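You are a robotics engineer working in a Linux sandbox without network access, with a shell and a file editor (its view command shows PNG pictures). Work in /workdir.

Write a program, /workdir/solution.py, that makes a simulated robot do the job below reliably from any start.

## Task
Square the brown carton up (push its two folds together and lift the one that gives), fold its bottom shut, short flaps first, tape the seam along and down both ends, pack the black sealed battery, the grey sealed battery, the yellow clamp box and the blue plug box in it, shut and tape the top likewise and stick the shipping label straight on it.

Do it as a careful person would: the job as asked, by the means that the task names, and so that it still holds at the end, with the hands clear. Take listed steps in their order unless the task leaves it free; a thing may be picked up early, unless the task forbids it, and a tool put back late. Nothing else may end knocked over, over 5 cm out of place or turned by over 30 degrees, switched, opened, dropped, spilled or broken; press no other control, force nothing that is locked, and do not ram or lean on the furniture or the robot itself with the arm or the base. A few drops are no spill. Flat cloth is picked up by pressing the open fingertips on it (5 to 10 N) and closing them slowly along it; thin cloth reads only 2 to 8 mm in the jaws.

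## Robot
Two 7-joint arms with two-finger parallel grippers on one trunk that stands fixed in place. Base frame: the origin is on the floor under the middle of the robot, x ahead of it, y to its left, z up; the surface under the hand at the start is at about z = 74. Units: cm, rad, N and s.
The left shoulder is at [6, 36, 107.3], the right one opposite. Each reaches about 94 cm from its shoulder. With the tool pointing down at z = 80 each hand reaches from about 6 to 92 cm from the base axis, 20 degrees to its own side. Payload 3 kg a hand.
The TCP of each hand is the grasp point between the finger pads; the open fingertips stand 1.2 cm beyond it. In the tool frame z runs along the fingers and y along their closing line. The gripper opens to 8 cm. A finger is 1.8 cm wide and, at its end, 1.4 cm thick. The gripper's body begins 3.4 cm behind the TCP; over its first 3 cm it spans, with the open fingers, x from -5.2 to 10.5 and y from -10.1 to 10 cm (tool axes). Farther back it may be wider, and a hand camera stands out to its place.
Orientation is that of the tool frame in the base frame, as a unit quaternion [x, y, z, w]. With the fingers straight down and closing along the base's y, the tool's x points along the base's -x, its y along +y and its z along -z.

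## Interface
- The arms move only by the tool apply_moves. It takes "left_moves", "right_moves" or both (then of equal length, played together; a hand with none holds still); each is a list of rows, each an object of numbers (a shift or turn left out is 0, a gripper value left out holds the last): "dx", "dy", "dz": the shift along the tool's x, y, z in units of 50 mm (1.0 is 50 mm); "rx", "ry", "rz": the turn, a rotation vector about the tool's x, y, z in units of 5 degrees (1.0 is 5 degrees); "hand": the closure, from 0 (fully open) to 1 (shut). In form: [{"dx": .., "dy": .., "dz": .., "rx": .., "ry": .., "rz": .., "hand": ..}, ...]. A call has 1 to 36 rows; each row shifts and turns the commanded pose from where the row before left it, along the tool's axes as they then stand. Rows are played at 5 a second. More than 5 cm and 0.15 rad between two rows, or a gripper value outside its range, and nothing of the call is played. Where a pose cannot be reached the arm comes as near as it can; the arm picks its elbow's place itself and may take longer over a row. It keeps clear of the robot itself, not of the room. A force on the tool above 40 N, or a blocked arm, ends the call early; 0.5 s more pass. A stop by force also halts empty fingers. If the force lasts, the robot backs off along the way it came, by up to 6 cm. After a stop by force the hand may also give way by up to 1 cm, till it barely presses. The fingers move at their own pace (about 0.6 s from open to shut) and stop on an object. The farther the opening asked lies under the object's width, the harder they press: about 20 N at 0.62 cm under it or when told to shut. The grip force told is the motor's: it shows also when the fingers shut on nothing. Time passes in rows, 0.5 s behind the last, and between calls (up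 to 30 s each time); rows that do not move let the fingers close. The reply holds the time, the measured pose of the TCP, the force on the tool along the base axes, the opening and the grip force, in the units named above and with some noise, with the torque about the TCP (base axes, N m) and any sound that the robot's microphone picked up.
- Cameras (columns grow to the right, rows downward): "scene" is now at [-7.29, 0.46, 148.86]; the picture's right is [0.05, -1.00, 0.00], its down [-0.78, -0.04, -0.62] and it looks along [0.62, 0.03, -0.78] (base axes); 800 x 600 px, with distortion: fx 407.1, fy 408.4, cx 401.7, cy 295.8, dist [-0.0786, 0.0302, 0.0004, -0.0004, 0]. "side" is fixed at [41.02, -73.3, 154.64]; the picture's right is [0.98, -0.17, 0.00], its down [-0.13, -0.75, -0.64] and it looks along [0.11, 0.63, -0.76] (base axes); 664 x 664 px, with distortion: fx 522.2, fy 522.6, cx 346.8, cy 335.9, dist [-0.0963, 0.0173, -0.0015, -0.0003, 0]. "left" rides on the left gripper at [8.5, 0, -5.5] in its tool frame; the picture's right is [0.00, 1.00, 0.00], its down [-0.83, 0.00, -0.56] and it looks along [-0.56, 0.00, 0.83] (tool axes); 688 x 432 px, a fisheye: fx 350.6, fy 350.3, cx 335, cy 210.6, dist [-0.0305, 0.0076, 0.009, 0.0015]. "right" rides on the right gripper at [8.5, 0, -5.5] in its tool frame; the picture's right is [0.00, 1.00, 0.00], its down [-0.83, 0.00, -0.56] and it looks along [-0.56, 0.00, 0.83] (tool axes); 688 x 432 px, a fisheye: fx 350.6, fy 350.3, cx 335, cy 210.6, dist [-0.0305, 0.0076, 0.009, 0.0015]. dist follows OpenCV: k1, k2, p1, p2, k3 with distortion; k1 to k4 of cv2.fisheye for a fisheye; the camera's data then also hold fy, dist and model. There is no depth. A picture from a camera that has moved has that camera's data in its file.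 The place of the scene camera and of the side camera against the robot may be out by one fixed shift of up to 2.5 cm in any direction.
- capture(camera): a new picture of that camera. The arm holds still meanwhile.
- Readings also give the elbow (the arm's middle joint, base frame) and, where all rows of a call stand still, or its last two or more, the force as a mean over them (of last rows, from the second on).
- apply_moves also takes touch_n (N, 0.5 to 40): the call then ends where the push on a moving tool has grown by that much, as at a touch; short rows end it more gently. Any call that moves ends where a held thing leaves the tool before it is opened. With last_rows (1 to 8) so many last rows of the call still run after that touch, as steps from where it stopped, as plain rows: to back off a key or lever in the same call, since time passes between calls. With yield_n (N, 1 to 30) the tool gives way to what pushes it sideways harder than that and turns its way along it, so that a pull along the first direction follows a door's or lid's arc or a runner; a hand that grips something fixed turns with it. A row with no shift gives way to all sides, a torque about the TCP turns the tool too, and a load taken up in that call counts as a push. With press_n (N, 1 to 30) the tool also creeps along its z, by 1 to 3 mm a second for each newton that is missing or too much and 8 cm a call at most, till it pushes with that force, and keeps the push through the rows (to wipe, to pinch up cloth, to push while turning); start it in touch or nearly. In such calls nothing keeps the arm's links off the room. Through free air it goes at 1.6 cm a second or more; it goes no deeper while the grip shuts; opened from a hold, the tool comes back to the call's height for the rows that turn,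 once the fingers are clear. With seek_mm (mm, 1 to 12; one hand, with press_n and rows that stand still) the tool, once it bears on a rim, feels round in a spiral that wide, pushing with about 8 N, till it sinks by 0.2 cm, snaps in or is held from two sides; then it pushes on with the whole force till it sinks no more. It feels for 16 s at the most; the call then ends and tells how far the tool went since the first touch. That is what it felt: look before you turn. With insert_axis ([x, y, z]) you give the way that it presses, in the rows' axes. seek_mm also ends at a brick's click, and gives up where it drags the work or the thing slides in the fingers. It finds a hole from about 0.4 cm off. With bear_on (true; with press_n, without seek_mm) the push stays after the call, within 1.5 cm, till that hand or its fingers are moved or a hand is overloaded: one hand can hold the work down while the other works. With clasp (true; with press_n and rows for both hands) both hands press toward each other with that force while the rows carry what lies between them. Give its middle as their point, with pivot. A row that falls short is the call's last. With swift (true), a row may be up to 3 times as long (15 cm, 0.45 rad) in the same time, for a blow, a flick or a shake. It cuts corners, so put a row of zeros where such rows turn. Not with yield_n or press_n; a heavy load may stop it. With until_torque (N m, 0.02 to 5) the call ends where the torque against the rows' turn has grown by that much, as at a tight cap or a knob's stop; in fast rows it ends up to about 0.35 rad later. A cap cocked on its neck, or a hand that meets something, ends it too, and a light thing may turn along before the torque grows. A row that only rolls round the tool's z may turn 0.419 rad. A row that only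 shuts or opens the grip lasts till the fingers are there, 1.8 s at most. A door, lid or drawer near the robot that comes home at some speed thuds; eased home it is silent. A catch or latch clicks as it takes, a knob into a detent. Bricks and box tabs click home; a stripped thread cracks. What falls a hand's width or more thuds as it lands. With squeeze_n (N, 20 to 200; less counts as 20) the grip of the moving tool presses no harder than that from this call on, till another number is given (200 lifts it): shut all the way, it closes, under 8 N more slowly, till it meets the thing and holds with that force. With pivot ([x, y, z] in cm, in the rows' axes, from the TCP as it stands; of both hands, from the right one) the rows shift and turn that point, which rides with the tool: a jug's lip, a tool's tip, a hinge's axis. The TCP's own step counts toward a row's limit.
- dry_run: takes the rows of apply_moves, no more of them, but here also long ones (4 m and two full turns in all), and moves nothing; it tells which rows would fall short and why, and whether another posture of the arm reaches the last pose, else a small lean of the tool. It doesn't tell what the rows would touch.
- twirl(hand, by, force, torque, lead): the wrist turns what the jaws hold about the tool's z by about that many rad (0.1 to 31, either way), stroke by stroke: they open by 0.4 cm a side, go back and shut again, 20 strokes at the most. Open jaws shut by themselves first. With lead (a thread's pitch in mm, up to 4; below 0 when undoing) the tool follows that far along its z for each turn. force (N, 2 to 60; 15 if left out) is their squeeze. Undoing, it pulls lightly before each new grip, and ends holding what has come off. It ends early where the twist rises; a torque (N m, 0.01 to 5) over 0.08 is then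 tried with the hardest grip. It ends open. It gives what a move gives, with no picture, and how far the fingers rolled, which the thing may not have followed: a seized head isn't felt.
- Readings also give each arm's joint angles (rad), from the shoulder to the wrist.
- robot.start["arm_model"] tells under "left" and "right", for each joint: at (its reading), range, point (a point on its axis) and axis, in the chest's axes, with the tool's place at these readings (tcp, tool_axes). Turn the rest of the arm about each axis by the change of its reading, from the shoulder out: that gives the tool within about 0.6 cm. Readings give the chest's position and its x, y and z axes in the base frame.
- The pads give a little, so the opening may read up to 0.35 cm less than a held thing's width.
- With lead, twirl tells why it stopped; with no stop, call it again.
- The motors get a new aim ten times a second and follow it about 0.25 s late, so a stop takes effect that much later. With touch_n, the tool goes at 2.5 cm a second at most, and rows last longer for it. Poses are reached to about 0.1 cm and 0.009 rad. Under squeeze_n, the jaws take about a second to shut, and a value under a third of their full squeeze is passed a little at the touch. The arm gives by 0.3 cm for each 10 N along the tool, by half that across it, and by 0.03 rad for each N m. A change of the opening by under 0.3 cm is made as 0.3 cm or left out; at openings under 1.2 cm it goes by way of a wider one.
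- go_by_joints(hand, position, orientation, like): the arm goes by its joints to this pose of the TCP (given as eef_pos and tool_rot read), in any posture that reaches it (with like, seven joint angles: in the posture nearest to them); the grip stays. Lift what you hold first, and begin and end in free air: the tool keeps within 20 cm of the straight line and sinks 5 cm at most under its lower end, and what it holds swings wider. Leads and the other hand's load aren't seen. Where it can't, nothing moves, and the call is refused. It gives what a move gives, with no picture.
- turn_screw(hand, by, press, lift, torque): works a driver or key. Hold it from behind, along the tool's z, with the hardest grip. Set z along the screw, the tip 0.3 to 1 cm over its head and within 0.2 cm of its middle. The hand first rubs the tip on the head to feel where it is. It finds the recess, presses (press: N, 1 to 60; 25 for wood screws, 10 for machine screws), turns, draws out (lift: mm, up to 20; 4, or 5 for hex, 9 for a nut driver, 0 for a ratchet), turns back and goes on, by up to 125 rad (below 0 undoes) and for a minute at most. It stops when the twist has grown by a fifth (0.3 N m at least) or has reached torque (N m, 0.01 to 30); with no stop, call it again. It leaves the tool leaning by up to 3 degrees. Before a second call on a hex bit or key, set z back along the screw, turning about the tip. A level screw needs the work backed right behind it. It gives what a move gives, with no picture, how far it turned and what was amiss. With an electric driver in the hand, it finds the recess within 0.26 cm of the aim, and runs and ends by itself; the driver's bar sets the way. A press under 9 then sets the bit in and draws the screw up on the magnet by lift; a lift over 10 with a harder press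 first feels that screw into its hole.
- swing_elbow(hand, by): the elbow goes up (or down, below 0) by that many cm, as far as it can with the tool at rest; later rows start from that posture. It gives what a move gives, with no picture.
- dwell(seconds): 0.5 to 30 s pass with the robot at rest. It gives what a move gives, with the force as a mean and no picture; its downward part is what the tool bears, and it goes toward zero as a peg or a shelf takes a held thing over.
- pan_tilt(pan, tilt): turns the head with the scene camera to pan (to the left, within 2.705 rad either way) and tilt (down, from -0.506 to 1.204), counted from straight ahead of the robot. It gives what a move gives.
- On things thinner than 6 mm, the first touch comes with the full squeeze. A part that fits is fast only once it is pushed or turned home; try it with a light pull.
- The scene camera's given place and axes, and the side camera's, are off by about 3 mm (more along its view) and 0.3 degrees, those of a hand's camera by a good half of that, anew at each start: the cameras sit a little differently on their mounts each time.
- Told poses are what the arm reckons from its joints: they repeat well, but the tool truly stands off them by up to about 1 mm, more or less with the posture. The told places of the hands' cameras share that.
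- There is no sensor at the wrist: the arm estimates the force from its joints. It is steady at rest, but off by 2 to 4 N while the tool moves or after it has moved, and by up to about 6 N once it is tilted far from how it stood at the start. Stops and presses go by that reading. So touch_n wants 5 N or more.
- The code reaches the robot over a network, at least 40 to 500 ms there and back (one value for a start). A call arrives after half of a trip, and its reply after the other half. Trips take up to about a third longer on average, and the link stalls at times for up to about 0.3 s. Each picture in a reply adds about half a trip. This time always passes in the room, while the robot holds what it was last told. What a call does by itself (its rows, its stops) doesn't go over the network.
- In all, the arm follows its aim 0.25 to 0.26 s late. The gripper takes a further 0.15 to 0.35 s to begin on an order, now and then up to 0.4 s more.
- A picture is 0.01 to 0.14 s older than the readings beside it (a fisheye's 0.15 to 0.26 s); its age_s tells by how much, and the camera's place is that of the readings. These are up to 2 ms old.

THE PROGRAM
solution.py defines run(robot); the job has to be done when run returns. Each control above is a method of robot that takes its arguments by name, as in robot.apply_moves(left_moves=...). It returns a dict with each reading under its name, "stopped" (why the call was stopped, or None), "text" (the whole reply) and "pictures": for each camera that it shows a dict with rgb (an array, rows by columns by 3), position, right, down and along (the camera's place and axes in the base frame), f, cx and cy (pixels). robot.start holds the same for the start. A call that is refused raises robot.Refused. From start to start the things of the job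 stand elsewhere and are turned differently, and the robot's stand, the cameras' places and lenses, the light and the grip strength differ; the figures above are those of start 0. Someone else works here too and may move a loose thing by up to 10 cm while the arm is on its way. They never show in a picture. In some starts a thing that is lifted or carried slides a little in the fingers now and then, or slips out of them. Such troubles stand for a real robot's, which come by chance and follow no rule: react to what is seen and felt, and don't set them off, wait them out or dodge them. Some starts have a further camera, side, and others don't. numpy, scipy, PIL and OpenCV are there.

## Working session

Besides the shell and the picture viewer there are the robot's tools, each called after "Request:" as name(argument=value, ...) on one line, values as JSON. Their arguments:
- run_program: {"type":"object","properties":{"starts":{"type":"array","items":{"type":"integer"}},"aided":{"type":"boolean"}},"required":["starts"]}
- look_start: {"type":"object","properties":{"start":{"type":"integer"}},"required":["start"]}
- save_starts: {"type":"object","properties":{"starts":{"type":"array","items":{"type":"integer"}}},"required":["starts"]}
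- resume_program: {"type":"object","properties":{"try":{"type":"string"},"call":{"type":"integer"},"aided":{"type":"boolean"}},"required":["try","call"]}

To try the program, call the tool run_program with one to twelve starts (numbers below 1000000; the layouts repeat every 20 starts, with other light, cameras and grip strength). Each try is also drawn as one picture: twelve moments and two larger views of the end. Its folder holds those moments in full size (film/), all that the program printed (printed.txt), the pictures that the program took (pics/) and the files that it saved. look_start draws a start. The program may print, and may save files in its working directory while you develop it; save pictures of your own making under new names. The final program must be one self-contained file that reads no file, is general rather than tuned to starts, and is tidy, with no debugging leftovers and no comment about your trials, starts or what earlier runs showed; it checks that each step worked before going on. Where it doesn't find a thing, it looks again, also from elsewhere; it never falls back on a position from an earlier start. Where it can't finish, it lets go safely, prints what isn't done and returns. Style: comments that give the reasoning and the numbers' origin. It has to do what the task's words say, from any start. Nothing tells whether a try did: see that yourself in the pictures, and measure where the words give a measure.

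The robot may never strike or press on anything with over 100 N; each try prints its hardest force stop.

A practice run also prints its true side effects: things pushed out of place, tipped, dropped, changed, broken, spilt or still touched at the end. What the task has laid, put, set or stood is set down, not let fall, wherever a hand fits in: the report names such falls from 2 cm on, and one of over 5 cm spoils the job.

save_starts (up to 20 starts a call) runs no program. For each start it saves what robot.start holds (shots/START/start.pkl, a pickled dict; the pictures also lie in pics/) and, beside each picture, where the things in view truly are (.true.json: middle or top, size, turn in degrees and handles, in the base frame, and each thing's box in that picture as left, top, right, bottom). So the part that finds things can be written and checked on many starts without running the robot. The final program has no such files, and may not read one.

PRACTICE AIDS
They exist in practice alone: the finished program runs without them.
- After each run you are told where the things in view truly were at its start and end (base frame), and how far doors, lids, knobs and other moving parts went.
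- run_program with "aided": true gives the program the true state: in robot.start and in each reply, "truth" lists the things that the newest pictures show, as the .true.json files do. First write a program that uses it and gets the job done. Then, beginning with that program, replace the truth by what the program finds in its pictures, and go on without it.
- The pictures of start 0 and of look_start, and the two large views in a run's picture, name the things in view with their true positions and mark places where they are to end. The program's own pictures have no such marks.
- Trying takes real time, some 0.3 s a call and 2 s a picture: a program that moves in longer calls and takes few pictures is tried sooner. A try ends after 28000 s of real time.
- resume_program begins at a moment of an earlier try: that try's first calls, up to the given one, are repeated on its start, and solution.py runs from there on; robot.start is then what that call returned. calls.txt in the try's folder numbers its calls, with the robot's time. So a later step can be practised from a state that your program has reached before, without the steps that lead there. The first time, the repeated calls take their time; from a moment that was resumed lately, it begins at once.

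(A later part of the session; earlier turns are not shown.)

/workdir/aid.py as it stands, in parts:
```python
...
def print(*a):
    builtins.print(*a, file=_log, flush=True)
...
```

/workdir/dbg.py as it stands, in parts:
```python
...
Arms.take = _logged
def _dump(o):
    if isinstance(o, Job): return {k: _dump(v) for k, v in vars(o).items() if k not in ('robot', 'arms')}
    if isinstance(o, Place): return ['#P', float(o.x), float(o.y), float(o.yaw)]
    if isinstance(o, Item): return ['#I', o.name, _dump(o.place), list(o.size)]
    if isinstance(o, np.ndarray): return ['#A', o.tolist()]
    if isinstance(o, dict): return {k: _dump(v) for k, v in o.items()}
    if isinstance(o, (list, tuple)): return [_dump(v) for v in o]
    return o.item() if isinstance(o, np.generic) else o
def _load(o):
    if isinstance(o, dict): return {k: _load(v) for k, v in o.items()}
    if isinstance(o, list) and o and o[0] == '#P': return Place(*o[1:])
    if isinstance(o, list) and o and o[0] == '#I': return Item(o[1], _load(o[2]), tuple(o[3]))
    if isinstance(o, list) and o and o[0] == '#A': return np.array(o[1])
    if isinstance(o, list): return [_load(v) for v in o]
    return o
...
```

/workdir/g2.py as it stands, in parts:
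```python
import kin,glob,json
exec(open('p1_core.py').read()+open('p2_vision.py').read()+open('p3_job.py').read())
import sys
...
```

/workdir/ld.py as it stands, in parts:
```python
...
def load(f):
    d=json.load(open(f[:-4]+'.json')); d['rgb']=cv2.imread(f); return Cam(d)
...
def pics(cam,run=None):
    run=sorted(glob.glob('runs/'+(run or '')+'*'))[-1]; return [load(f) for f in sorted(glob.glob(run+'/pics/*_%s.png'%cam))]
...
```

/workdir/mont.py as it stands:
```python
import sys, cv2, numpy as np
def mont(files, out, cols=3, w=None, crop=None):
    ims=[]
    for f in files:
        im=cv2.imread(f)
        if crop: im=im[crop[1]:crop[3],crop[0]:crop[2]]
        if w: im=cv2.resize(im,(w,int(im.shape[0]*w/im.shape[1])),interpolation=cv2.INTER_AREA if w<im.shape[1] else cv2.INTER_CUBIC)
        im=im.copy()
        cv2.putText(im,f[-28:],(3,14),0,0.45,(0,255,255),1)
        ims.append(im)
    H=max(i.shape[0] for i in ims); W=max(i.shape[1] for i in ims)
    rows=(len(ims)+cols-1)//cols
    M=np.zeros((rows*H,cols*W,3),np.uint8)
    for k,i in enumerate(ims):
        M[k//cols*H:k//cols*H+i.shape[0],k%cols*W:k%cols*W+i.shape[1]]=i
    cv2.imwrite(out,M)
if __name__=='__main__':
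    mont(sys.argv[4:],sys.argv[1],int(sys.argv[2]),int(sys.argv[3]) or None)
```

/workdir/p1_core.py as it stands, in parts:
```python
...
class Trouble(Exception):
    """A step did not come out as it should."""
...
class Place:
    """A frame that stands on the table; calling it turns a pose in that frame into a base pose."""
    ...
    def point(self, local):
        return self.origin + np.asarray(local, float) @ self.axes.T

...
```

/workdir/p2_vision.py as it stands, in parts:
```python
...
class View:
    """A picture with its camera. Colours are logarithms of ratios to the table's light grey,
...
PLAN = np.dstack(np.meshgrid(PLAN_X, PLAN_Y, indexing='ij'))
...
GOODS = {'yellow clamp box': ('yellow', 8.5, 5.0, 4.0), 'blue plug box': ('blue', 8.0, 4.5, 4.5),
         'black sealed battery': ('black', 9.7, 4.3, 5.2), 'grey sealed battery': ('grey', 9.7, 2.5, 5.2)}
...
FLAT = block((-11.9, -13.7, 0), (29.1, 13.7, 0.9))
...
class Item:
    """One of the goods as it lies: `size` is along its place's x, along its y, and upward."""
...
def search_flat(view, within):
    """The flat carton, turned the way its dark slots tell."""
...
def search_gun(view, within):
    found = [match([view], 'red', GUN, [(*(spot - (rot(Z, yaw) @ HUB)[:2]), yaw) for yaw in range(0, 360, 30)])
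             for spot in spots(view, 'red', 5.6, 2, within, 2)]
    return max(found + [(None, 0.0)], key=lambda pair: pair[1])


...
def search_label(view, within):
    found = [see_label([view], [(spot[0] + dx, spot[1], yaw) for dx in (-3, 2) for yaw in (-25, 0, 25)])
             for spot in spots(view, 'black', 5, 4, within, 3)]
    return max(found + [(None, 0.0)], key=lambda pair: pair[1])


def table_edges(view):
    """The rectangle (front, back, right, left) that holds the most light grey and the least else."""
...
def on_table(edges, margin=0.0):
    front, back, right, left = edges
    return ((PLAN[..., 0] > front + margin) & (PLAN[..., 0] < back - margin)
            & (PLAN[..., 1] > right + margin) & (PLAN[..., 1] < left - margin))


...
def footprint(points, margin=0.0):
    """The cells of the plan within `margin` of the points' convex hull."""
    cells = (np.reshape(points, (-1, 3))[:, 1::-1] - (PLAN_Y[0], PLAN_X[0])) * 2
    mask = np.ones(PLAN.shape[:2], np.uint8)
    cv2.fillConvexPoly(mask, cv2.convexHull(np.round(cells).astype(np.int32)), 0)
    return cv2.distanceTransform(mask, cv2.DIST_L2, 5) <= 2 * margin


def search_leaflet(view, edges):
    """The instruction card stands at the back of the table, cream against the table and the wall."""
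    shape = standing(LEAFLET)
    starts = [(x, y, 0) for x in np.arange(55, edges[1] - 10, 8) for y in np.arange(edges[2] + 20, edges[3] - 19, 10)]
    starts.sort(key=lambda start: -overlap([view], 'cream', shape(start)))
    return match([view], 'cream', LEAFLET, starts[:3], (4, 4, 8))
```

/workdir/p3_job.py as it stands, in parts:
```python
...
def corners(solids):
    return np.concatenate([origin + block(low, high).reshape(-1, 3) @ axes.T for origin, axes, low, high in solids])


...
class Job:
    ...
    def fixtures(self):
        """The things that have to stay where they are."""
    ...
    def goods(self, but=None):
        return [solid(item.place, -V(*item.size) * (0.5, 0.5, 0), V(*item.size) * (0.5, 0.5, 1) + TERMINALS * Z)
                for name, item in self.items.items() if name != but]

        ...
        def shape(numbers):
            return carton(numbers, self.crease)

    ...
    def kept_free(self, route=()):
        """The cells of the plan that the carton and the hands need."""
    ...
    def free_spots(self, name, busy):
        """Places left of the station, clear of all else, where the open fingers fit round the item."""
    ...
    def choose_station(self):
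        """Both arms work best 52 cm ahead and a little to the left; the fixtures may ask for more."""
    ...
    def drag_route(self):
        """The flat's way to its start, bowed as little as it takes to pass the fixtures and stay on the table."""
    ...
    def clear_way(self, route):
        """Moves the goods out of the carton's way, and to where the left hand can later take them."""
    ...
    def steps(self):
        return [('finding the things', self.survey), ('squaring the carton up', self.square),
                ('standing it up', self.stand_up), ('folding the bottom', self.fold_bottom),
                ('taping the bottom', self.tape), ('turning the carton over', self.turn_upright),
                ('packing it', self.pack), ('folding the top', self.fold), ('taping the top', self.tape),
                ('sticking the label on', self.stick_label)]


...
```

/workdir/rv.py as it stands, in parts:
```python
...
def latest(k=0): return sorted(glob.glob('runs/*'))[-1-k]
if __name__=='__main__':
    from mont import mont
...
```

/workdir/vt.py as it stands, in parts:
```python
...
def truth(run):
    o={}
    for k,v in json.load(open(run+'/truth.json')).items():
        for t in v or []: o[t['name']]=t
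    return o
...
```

```bash
cd /workdir && for s in 0 4 6; do echo "## $s"; ./lq 064_start$s 150 | grep -v '> reaches' | tail -14; done; ./lq 064_start1 170 | tail -8
```

```text
## 0
  69.2 set_aside:301 L[76.1,27.0,80.7] F[-2,-1,-4] g4.3 C[43.2,-5.8,74.2]/-82/t0
  71.0 set_aside:303 L[76.0,27.0,78.7] F[-1,-1,-5] g4.3
  72.3 set_aside:304 L[76.0,26.9,78.7] F[-1,-1,1] g6.7 R[38.1,-27.7,111.2] F[-1,-1,-1] g8.0
  73.5 set_aside:305 L[76.0,27.0,86.7] F[-1,-2,-1] g6.7
  78.2 pick:239 L[66.4,3.7,89.0] F[-0,-1,-1] g8.0 C[43.2,-5.8,74.2]/-82/t0 w=2
  78.2 still_ther:223 PIC ['left']
       > still_there (np.True_, 'blue plug box', (66.5, 4.1, 56.5 deg), (8.0, 4.5, 4.5), '[66.3, 3.9, 76.2] 57.0 t0')
  80.3 pick:245 L[66.5,4.1,82.5] F[-1,-2,-1] g6.9
  82.9 pick:246 L[66.5,4.2,78.0] F[0,-2,1] g6.9
  85.0 pick:247 L[66.5,4.1,78.0] F[0,-2,1] g4.4 R[38.1,-27.7,111.2] F[-1,-0,-0] g8.0
  86.5 pick:249 L[66.4,4.2,86.0] F[-1,-1,-2] g4.4
  90.5 set_aside:310 L[66.5,4.2,78.0] F[-2,-1,-0] g4.4
  91.9 set_aside:311 L[66.5,4.2,78.0] F[-2,-1,-1] g8.0 R[38.1,-27.7,111.2] F[-1,-0,0] g8.0
FAILED Trouble('there is no room for the blue plug box') ['go:1727', 'square:1206', 'lay_out_flat:1144', 'clear_way:1120', 'set_aside:1073']
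## 4
 669.8 put_in:763 L[50.7,4.4,78.1] F[-1,-1,1] g0.0 blu[46.8,4.2,77.0]/90/t1 w=87 yel[61.1,3.3,76.8]/86/t1
 673.0 put_in:765 L[50.7,4.4,78.1] F[-0,-0,1] g8.0 blu[42.8,4.1,77.1]/90/t1 w=87 yel[61.1,3.3,76.8]/86/t1
 676.2 put_in:766 L[50.6,4.4,78.1] F[-0,-0,1] g4.0 R[44.0,-7.2,88.6] F[-1,-1,-1] g0.3
 679.2 put_in:767 L[52.0,3.7,101.0] F[1,-1,0] g4.0
       > put_in (True, 'blue plug box', '[42.8, 4.1, 77.1] 90.0 t1')
 679.2 pack:780 PIC ['left']
 685.3 pick:239 L[51.0,49.0,89.8] F[0,-1,1] g8.0 w=87
 685.3 still_ther:223 PIC ['left']
       > still_there (np.True_, 'black sealed battery', (51.0, 48.8, 180.0 deg), (9.7, 4.3, 5.2), '[51.2, 49.0, 76.9] -180.0 t0')
 688.1 pick:245 L[51.0,48.7,83.2] F[0,-1,2] g6.7
 690.9 pick:246 L[51.0,48.7,78.7] F[-1,0,2] g6.7
 693.0 pick:247 L[51.0,48.7,78.7] F[0,0,2] g4.3 R[44.0,-7.2,88.6] F[-0,-0,-1] g0.3
 694.7 pick:249 L[51.0,48.7,85.8] F[1,0,1] g1.2   !! row 4 (left hand): the held thing left the tool
FAILED Trouble('stopped in row 4 (left hand): the held thing left the tool; the commanded pose is now the measured one') ['go:1727', 'pack:1536', 'pic
## 6
  98.9 pick:246 L[70.8,17.4,77.5] F[0,-1,1] g7.4
 100.7 pick:247 L[70.8,17.4,77.5] F[0,-1,1] g5.0 R[46.6,-24.5,112.2] F[0,-1,-3] g8.0
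 102.3 pick:249 L[70.7,17.5,85.5] F[-0,-2,-1] g5.0
 106.1 set_aside:301 L[61.9,49.0,79.5] F[0,-1,-1] g5.0
 107.9 set_aside:303 L[61.9,49.0,77.5] F[-1,-1,2] g5.0
 109.2 set_aside:304 L[61.9,49.0,77.5] F[0,-2,1] g7.4 R[46.6,-24.5,112.2] F[-1,0,-1] g8.0
 110.4 set_aside:305 L[62.0,49.0,85.4] F[1,-2,0] g7.4
 115.0 watch:89 L[47.7,13.4,112.1] F[-0,-1,1] g8.0 R[47.7,-24.0,112.1] F[-0,-1,-1] g8.0
 115.0 watch:91 PIC ['left']
 115.0 watch:91 PIC ['right']
       > see_flat ((63.1, -3.7, -169.1 deg), None)
       > choose_station ((52.0, 7.0, 0.0 deg), (52.0, 13.0, -90.0 deg))
 122.5 drag:371 L[70.4,-0.8,97.2] F[0,-1,1] g8.0 R[51.9,-7.5,97.7] F[-1,-1,-1] g8.0 w=2   right hand orow 14 (row 14: the arm would meet the other arm
FAILED Trouble('right hand out of reach, approached as far as the arm can row 14 (row 14: the arm would meet the other arm; short by 0.7 cm and 0.035 
 733.5 fold:570 R[48.0,7.4,82.5] F[-1,3,6] g0.0 w=89
 737.3 fold:571 L[47.9,30.9,102.0] F[-2,-2,-0] g0.0 R[48.1,7.4,82.5] F[-1,3,6] g0.0
 740.3 fold:572 R[46.3,7.5,96.5] F[-0,2,-1] g0.0 w=89
 742.3 fold:574 R[52.0,4.5,90.4] F[1,1,-1] g8.0
 744.3 fold:575 R[52.0,4.5,85.2] F[-0,4,2] g8.0
 746.8 fold:576 L[43.0,15.3,94.9] F[-1,0,2] g0.0
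 749.8 fold:577 L[43.1,9.5,92.2] F[-4,1,8] g0.0   left hand ourow 11 (row 11: the arm would meet the other arm; short by 0.3 cm and 0.0 rad)
FAILED Trouble('left hand out of reach, approached as far as the arm can row 11 (row 11: the arm would meet the other arm; short by 0.3 cm and 0.0 rad)') ['go:1727', 'fol
```

```bash
cd /workdir && python3 mont.py v/a.png 2 0 runs/071_start3/pics/243_left.png runs/071_start3/pics/244_right.png runs/071_start3/pics/178_right.png runs/071_start3/pics/185_right.png
```

```text
(no output)
```

View /workdir/v/a.png

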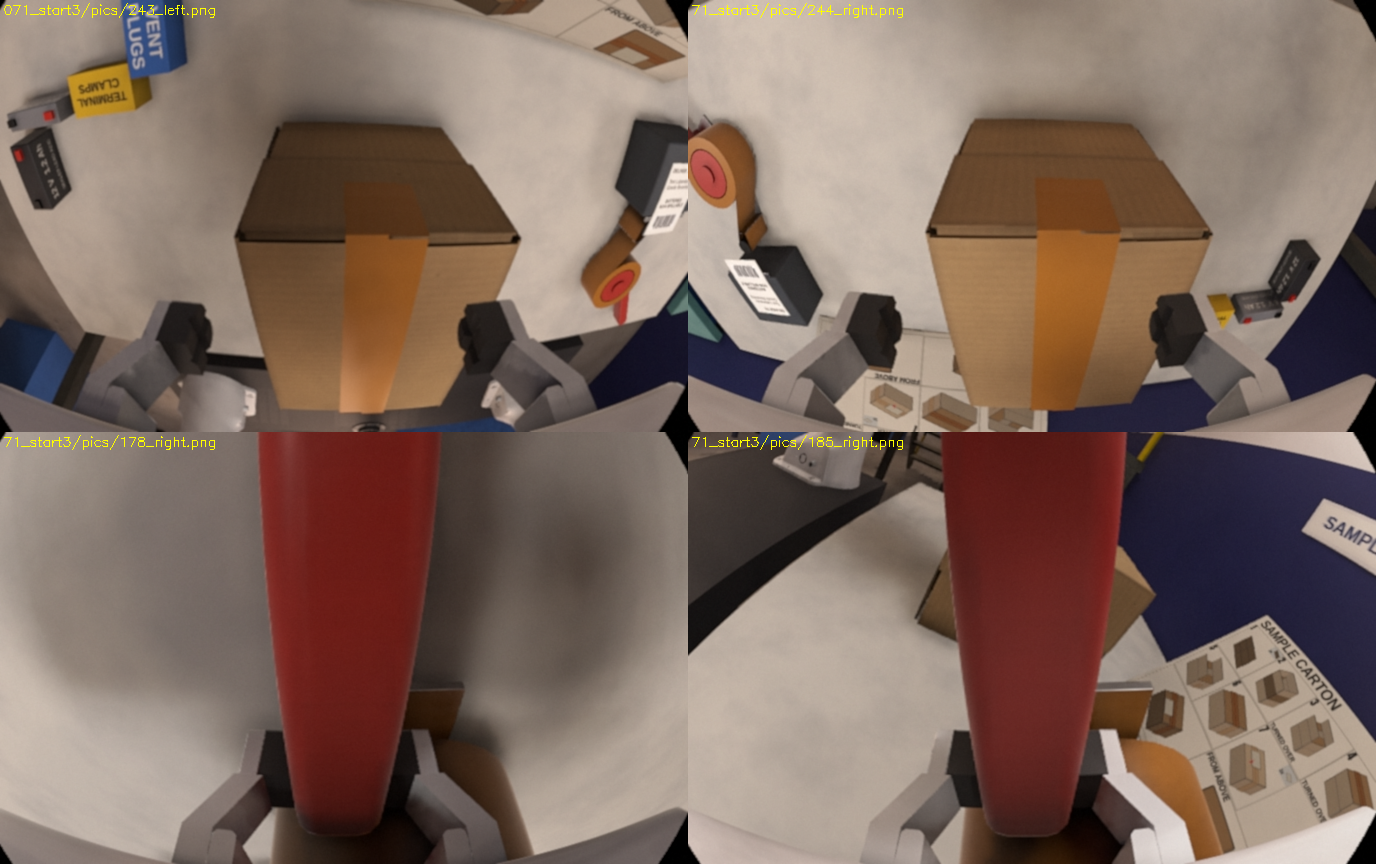

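```bash
cd /workdir && cat > fs.py <<'EOF'
import json,sys,glob
src=open('p1_core.py').read()+open('p2_vision.py').read()+open('p3_job.py').read(); exec(src)
d=open('dbg.py').read(); exec(d[d.index('def _dump'):d.index('def _tr')])
def job(run,step=1):
    j=Job.__new__(Job); st=[r for r in map(json.loads,open(glob.glob('runs/'+run+'*')[0]+'/steps.jsonl')) if r['step']==step][0]
    vars(j).update(_load(st['state'])); return j
def plan(j,busy=None,spots=()):
    im=np.zeros(PLAN.shape[:2]+(3,),np.uint8); im[on_table(j.edges)]=200
    if busy is not None: im[busy]=(im[busy]*.6+(0,40,80)).astype(np.uint8)
    for t in j.fixtures(): im[footprint(corners([t]))]=(0,0,255)
    for t in j.goods(): im[footprint(corners([t]))]=(255,0,0)
    im[footprint(j.flat.point(FLAT))]=(60,110,160)
    for s in spots: im[int((s.x-10)*2),int((s.y+100)*2)]=(0,160,0)
    return cv2.resize(im[::-1,::-1][30:,40:-40],None,fx=2,fy=2,interpolation=cv2.INTER_NEAREST)
if __name__=='__main__':
    ims=[]
    for s in (0,1,2,3,4,6):
        j=job('064_start%d'%s); j.choose_station(); r=j.drag_route(); b=j.kept_free(r)
        print(s,np.round(j.edges),j.flat,j.station,j.start)
        ims.append(plan(j,b,j.free_spots('blue plug box',b)))
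    cv2.imwrite('v/a.png',np.vstack([np.hstack(ims[k:k+2]) for k in (0,2,4)]))
EOF
python3 fs.py
```

```text
0 [ 30. 108. -84.  55.] (43.2, -5.8, -81.4 deg) (52.0, 7.0, 0.0 deg) (52.0, 13.0, -90.0 deg)
1 [ 21.  98. -70.  70.] (43.2, 8.4, -83.0 deg) (52.0, 7.0, 0.0 deg) (52.0, 13.0, -90.0 deg)
2 [ 26. 104. -69.  70.] (44.3, 8.4, -74.2 deg) (52.0, 7.0, 0.0 deg) (52.0, 15.0, -90.0 deg)
3 [ 21.  99. -76.  64.] (39.0, 5.7, -94.9 deg) (52.0, 7.0, 0.0 deg) (52.0, 13.0, -90.0 deg)
4 [ 26. 104. -75.  65.] (53.6, 3.0, -122.7 deg) (52.0, 7.0, 0.0 deg) (52.0, 13.0, -90.0 deg)
6 [ 30. 108. -75.  65.] (63.1, -3.7, -169.1 deg) (52.0, 7.0, 0.0 deg) (52.0, 13.0, -90.0 deg)
```

View /workdir/v/a.png

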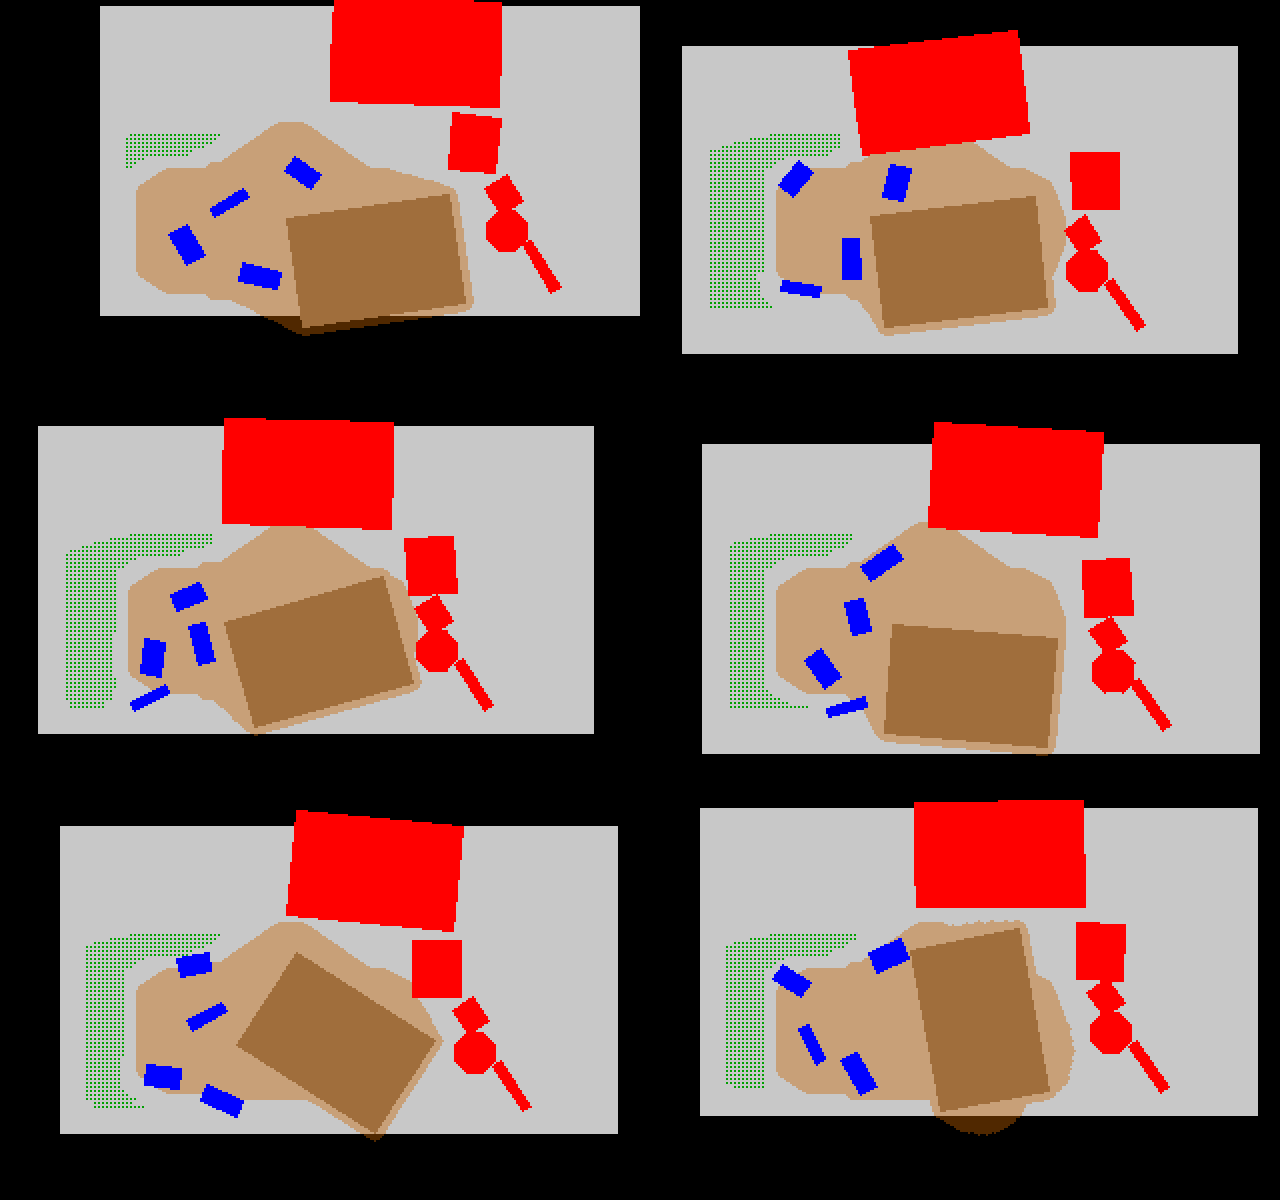

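```bash
cd /workdir && cat > fs2.py <<'EOF'
exec(open('fs.py').read().split("if __name__")[0])
import os,pickle
def pic(f):
    d=json.load(open(f[:-4]+'.json')); d['rgb']=cv2.imread(f)[...,::-1].copy(); return d
def lay(s):
    o={}
    for f in glob.glob('shots/%d/pics/*.true.json'%s):
        for t in json.load(open(f))['things']: o[t['name']]=t
    for f in glob.glob('runs/050_start%d/truth.json'%s):
        for k,v in json.load(open(f)).items():
            for t in v or []: o[t['name']]=t
    return o
def survey(s):
    j=Job.__new__(Job); T=lay(s); j.box=None; j.items={}
    v=View(pic(sorted(glob.glob('runs/050_start%d/pics/*scene.png'%s))[-1])); j.edges=table_edges(v)
    j.flat=search_flat(v,on_table(j.edges,-8))[0]; j.gun=search_gun(v,on_table(j.edges,1))[0]; j.label=search_label(v,on_table(j.edges,1))[0]
    j.leaflet=search_leaflet(v,j.edges)[0]
    for n in GOODS: j.items[n]=Item(n,Place(*T[n]['centre'][:2],T[n]['yaw']),GOODS[n][1:])
    return _dump(j)
if not os.path.exists('lays.json'): json.dump([survey(s) for s in range(20)],open('lays.json','w'))
def layout(s):
    j=Job.__new__(Job); vars(j).update(_load(json.load(open('lays.json'))[s])); return j
if __name__=='__main__':
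  ims=[]
  for s in range(20):
    j=layout(s); j.choose_station(); r=j.drag_route(); b=j.kept_free(r); out=[]
    def aside(name,local,busy):
        sp=j.free_spots(name,busy); out.append('%s:%d'%(name[:3],len(sp)))
        if not sp: raise Trouble('no room')
        j.items[name].place=sp[0]
    j.set_aside=aside; j.pick=lambda *a:None
    try: j.clear_way(r)
    except Trouble as e: out.append(str(e))
    print(s,np.round(j.edges).astype(int),j.flat,j.station,'start',j.start.y,'gun',j.gun,*out)
    ims.append(cv2.resize(plan(j,b),None,fx=.5,fy=.5,interpolation=cv2.INTER_AREA))
  cv2.imwrite('v/a.png',np.vstack([np.hstack(ims[k:k+4]) for k in range(0,20,4)]))
EOF
python3 fs2.py
```

```text
Traceback (most recent call last):
  File "/workdir/fs2.py", line 20, in <module>
    if not os.path.exists('lays.json'): json.dump([survey(s) for s in range(20)],open('lays.json','w'))
                                                   ~~~~~~^^^
  File "/workdir/fs2.py", line 15, in survey
    v=View(pic(sorted(glob.glob('runs/050_start%d/pics/*scene.png'%s))[-1])); j.edges=table_edges(v)
               ~~~~~~~~~~~~~~~~~~~~~~~~~~~~~~~~~~~~~~~~~~~~~~~~~~~~~~~^^^^
IndexError: list index out of range
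```

```bash
cd /workdir && rm -f lays.json; ls -d runs/05[0-3]*; ls runs/050_start0/pics runs/050_start19/pics shots/3/pics; ls shots
```

```text
runs/050_start0
runs/050_start1
runs/050_start10
runs/050_start12
runs/050_start14
runs/050_start2
runs/050_start3
runs/050_start4
runs/050_start6
runs/050_start7
runs/050_start8
runs/050_start9
runs/051_start5
runs/052_start5
runs/053_start5
runs/050_start0/pics:
000_left.json
000_left.png
000_right.json
000_right.png
000_scene.json
000_scene.png
000_side.json
000_side.png
003_scene.json
003_scene.png
005_left.json
005_left.png
006_right.json
006_right.png
009_left.json
009_left.png
010_right.json
010_right.png
011_scene.json
011_scene.png

shots/3/pics:
000_left.json
000_left.png
000_left.true.json
000_right.json
000_right.png
000_right.true.json
000_scene.json
000_scene.png
000_scene.true.json
000_side.json
000_side.png
000_side.true.json
0
1
10
11
113
12
13
14
15
16
17
18
19
2
3
33
4
5
53
6
7
73
8
9
93ls: cannot access 'runs/050_start19/pics': No such file or directory
```

```bash
cd /workdir && sed -i "s#sorted(glob.glob('runs/050_start%d/pics/\*scene.png'%s))\[-1\]#(['shots/%d/pics/000_scene.png'%s]+sorted(glob.glob('runs/050_start%d/pics/*scene.png'%s)))[-1]#; s#    for n in GOODS: j.items\[n\]=#    for n in set(GOODS)\&set(T): j.items[n]=#" fs2.py && python3 fs2.py
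```

```text
0 [ 31 108 -86  54] (43.4, -7.1, -81.4 deg) (52.0, 7.0, 0.0 deg) start 13 gun (49.8, -50.6, 31.3 deg) yel:183 gre:47 bla:2 blu:0 no room
1 [ 20  98 -70  70] (41.8, 9.2, -82.3 deg) (50.0, 7.0, 0.0 deg) start 14 gun (38.1, -34.2, 34.5 deg) blu:1343 gre:1211 bla:899 yel:702
2 [ 25 104 -70  72] (43.3, 9.0, -74.3 deg) (52.0, 7.0, 0.0 deg) start 14 gun (43.6, -32.9, 33.3 deg) gre:1443 yel:1248 blu:1266 bla:1005
3 [ 23 102 -76  64] (41.4, 4.8, -94.6 deg) (52.0, 7.0, 0.0 deg) start 13 gun (41.8, -42.7, 35.3 deg) yel:863 gre:771 blu:556 bla:467
4 [ 26 104 -76  64] (53.7, 1.9, -121.6 deg) (52.0, 7.0, 0.0 deg) start 13 gun (44.2, -42.9, 34.2 deg) yel:691 blu:594 gre:566 bla:281
5 [ 30 108 -64  76] (47.8, 14.5, -85.5 deg) (52.0, 7.0, 0.0 deg) start 18 gun (48.2, -29.8, 35.6 deg) yel:1127 bla:953 blu:775
6 [ 29 107 -76  64] (61.9, -4.2, -169.1 deg) (48.0, 14.0, 0.0 deg) start 24 gun (47.8, -41.3, 35.3 deg) blu:398 gre:161 bla:61 yel:1
7 [ 20  99 -75  66] (35.9, 10.9, -90.1 deg) (51.0, 7.0, 0.0 deg) start 13 gun (38.7, -45.7, 32.9 deg) blu:1034 bla:782 gre:686 yel:445
8 [ 37 114 -70  70] (68.8, 13.6, -162.0 deg) (52.0, 7.0, 0.0 deg) start 13 gun (59.3, -40.3, 12.5 deg) blu:885 gre:749 yel:494 bla:262
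9 [ 21  98 -65  74] (44.4, 18.2, -46.0 deg) (48.0, 7.0, 0.0 deg) start 18 gun (39.7, -34.1, 33.3 deg) yel:1353 blu:1183 gre:1047 bla:940
10 [ 35 113 -84  55] (53.9, -8.7, -100.6 deg) (52.0, 14.0, 0.0 deg) start 25 gun (54.1, -52.7, 32.1 deg) blu:7 yel:0 no room
11 [ 21 100 -68  73] (44.0, 9.4, -92.3 deg) (50.0, 7.0, 0.0 deg) start 18 gun (39.4, -33.4, 34.8 deg) blu:1144 bla:973 gre:1001 yel:725
12 [ 22 101 -78  62] (36.7, -1.4, -73.0 deg) (49.0, 7.0, 0.0 deg) start 13 gun (40.6, -42.9, 36.1 deg) blu:840 gre:643 yel:375 bla:293
13 [ 22  98 -74  66] (36.9, 7.9, -89.9 deg) (52.0, 7.0, 0.0 deg) start 13 gun (39.5, -39.3, 35.5 deg) bla:867 yel:836 gre:678 blu:653
14 [ 23 100 -70  70] (44.0, 1.8, 12.8 deg) (48.0, 7.0, 0.0 deg) start 14 gun (43.7, -36.8, 43.6 deg) yel:1092 gre:854 bla:563
15 [ 28 106 -79  62] (48.0, 3.4, -60.3 deg) (49.0, 8.0, 0.0 deg) start 14 gun (46.5, -45.6, 32.2 deg) blu:394 gre:206 bla:74 yel:87
16 [ 32 110 -68  72] (52.4, 10.8, -56.1 deg) (52.0, 7.0, 0.0 deg) start 17 gun (50.3, -33.9, 35.7 deg) bla:737 blu:692 gre:664 yel:623
17 [ 36 109 -68  72] (58.3, 10.2, -89.3 deg) (51.0, 7.0, 0.0 deg) start 13 gun (54.5, -33.9, 35.3 deg) gre:922 bla:832 yel:620
18 [ 36 114 -80  60] (57.9, -2.0, -88.5 deg) (52.0, 12.0, 0.0 deg) start 13 gun (54.7, -46.4, 35.9 deg) yel:355 blu:217 gre:84 bla:6
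19 [ 28 106 -72  69] (40.1, 10.8, -76.2 deg) (52.0, 7.0, 0.0 deg) start 13 gun (47.0, -35.3, 30.7 deg) bla:979 gre:901 blu:883 yel:577
```

```bash
cd /workdir && for r in 064_start4 064_start1; do python3 - <<EOF
import json,glob,os
d='runs/$r'
P=[json.loads(l) for l in open(d+'/pics.jsonl')]
F=sorted([f for f in glob.glob(d+'/pics/*.png') if not os.path.basename(f).startswith('000')])
print(len(P),len(F),[(os.path.basename(f),p['at']) for f,p in zip(F,P) if 'pack' in p['at']])
EOF
done
```

```text
35 35 [('250_scene.png', 'pack:772'), ('282_left.png', 'pack:780'), ('302_left.png', 'pack:780')]
38 38 [('252_scene.png', 'pack:772'), ('273_left.png', 'pack:780'), ('294_left.png', 'pack:780'), ('312_left.png', 'pack:780'), ('326_left.png', 'pack:780')]
```

```bash
cd /workdir && python3 mont.py v/a.png 2 0 runs/064_start1/pics/{273,294,312,326}_left.png
```

```text
(no output)
```

View /workdir/v/a.png

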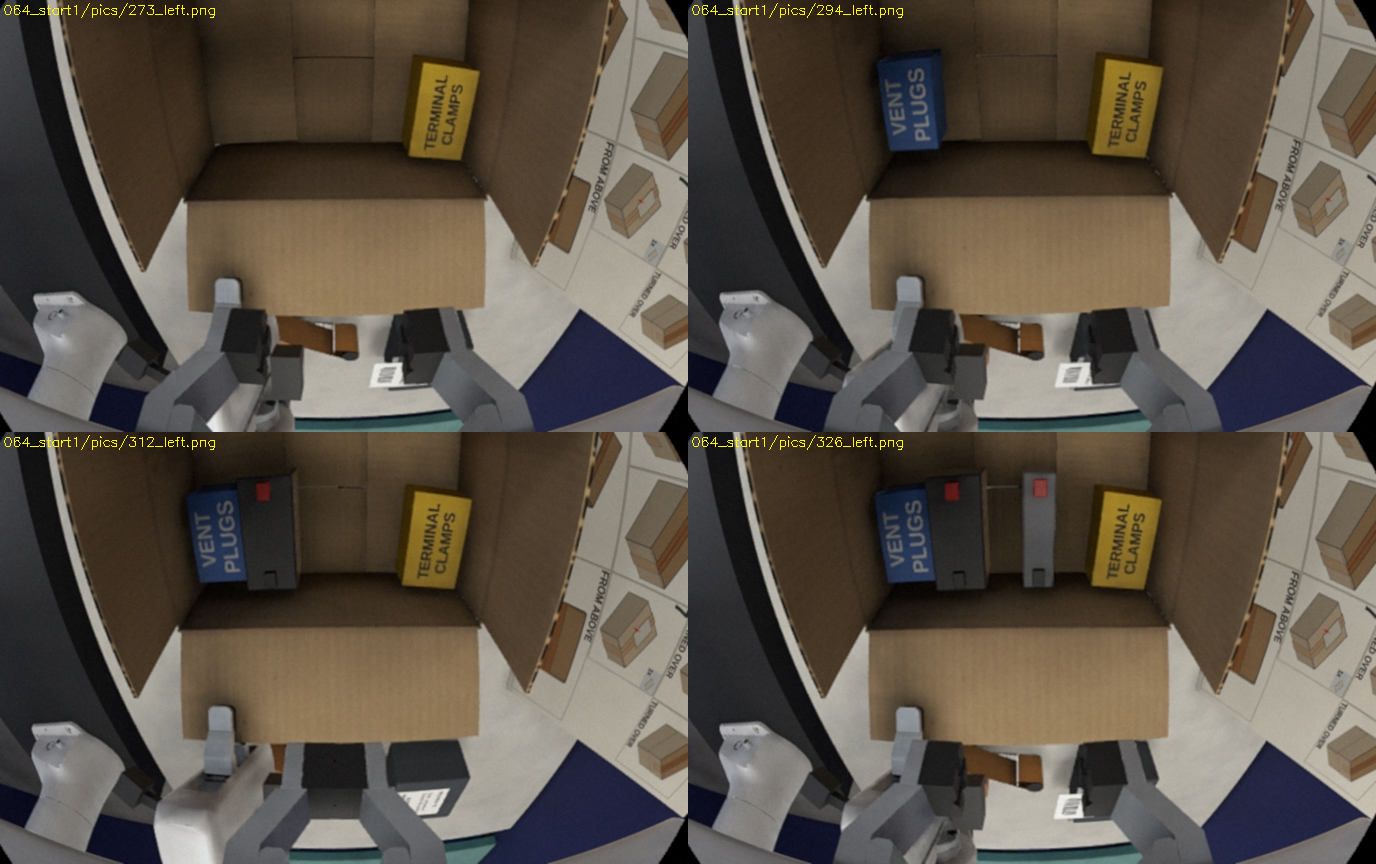

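```bash
cd /workdir && ./lq 063 140 | tail -32; ls runs/063_start5/pics/*.png; python3 mont.py v/a.png 3 460 $(ls runs/063_start5/pics/*.png | tail -5)
```

```text
=== STEP 9 sticking the label on
 799.9 park:83 R[42.1,-42.0,109.8] F[-2,0,-2] g8.0
 802.7 take_label:803 R[67.4,-24.2,96.7] F[-2,0,-1] g8.0
 802.7 take_label:804 PIC ['right']
 806.1 take_label:816 R[63.7,-25.2,86.2] F[0,1,-0] g4.2
 808.5 take_label:817 R[66.8,-25.2,82.1] F[-5,-0,0] g4.2
 810.0 take_label:818 R[67.4,-25.2,84.0] F[-1,1,-3] g4.2
 811.9 take_label:819 R[67.0,-25.2,84.4] F[-1,-0,-0] g0.0
 812.8 take_label:820 R[67.0,-25.2,84.4] F[-1,-0,-1] g0.0
 816.2 take_label:822 R[67.1,-25.2,98.4] F[-0,0,-0] g0.0
 816.2 take_label:823 PIC ['right']
       > take_label ((70.5, -25.2, -0.1 deg), '[68.7, -25.1, 94.1] -90.0 t70')
 819.3 stick_labe:835 R[53.3,2.5,97.5] F[1,-0,0] g0.0 w=88
 819.3 stick_labe:836 PIC ['right']
 822.8 stick_labe:837 R[48.9,2.5,87.8] F[4,2,-1] g0.0
 824.8 stick_labe:838 R[51.2,2.6,86.4] F[-2,0,-0] g7.5
 826.1 stick_labe:840 R[51.0,2.6,86.0] F[-2,-0,3] g7.5
 827.7 stick_labe:847 R[50.9,2.6,86.0] F[-2,-0,1] g7.5   !! row 5 (right hand): TOUCH
 830.4 stick_labe:846 R[47.0,2.6,86.3] F[-1,0,-1] g7.5
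 832.2 stick_labe:847 R[47.1,2.6,86.1] F[-2,0,1] g7.5   !! row 6 (right hand): TOUCH
 834.8 stick_labe:846 R[43.3,2.6,86.4] F[-0,1,-1] g7.5
 836.7 stick_labe:847 R[43.2,2.6,86.1] F[-3,0,2] g7.5   !! row 6 (right hand): TOUCH
 838.5 stick_labe:848 R[52.3,2.6,98.4] F[-2,-1,-2] g7.5
 841.3 watch:89 L[45.4,24.9,113.2] F[-0,0,0] g8.0 R[45.4,-11.5,113.0] F[0,1,-1] g8.0
 841.3 watch:91 PIC ['left']
 841.3 watch:91 PIC ['right']
       > refine [52.1  6.8 -0.  -2.1 90.  90.  90.  90. ] fit 0.87
       > see_box ((52.1, 6.8, -0.0 deg), array([90., 90., 90., 90.]), 'w=88')
 844.8 park:83 R[41.9,-41.9,110.0] F[-2,2,-0] g8.0
runs/063_start5/pics/385_right.png
runs/063_start5/pics/392_right.png
runs/063_start5/pics/395_right.png
runs/063_start5/pics/406_left.png
runs/063_start5/pics/407_right.png
```

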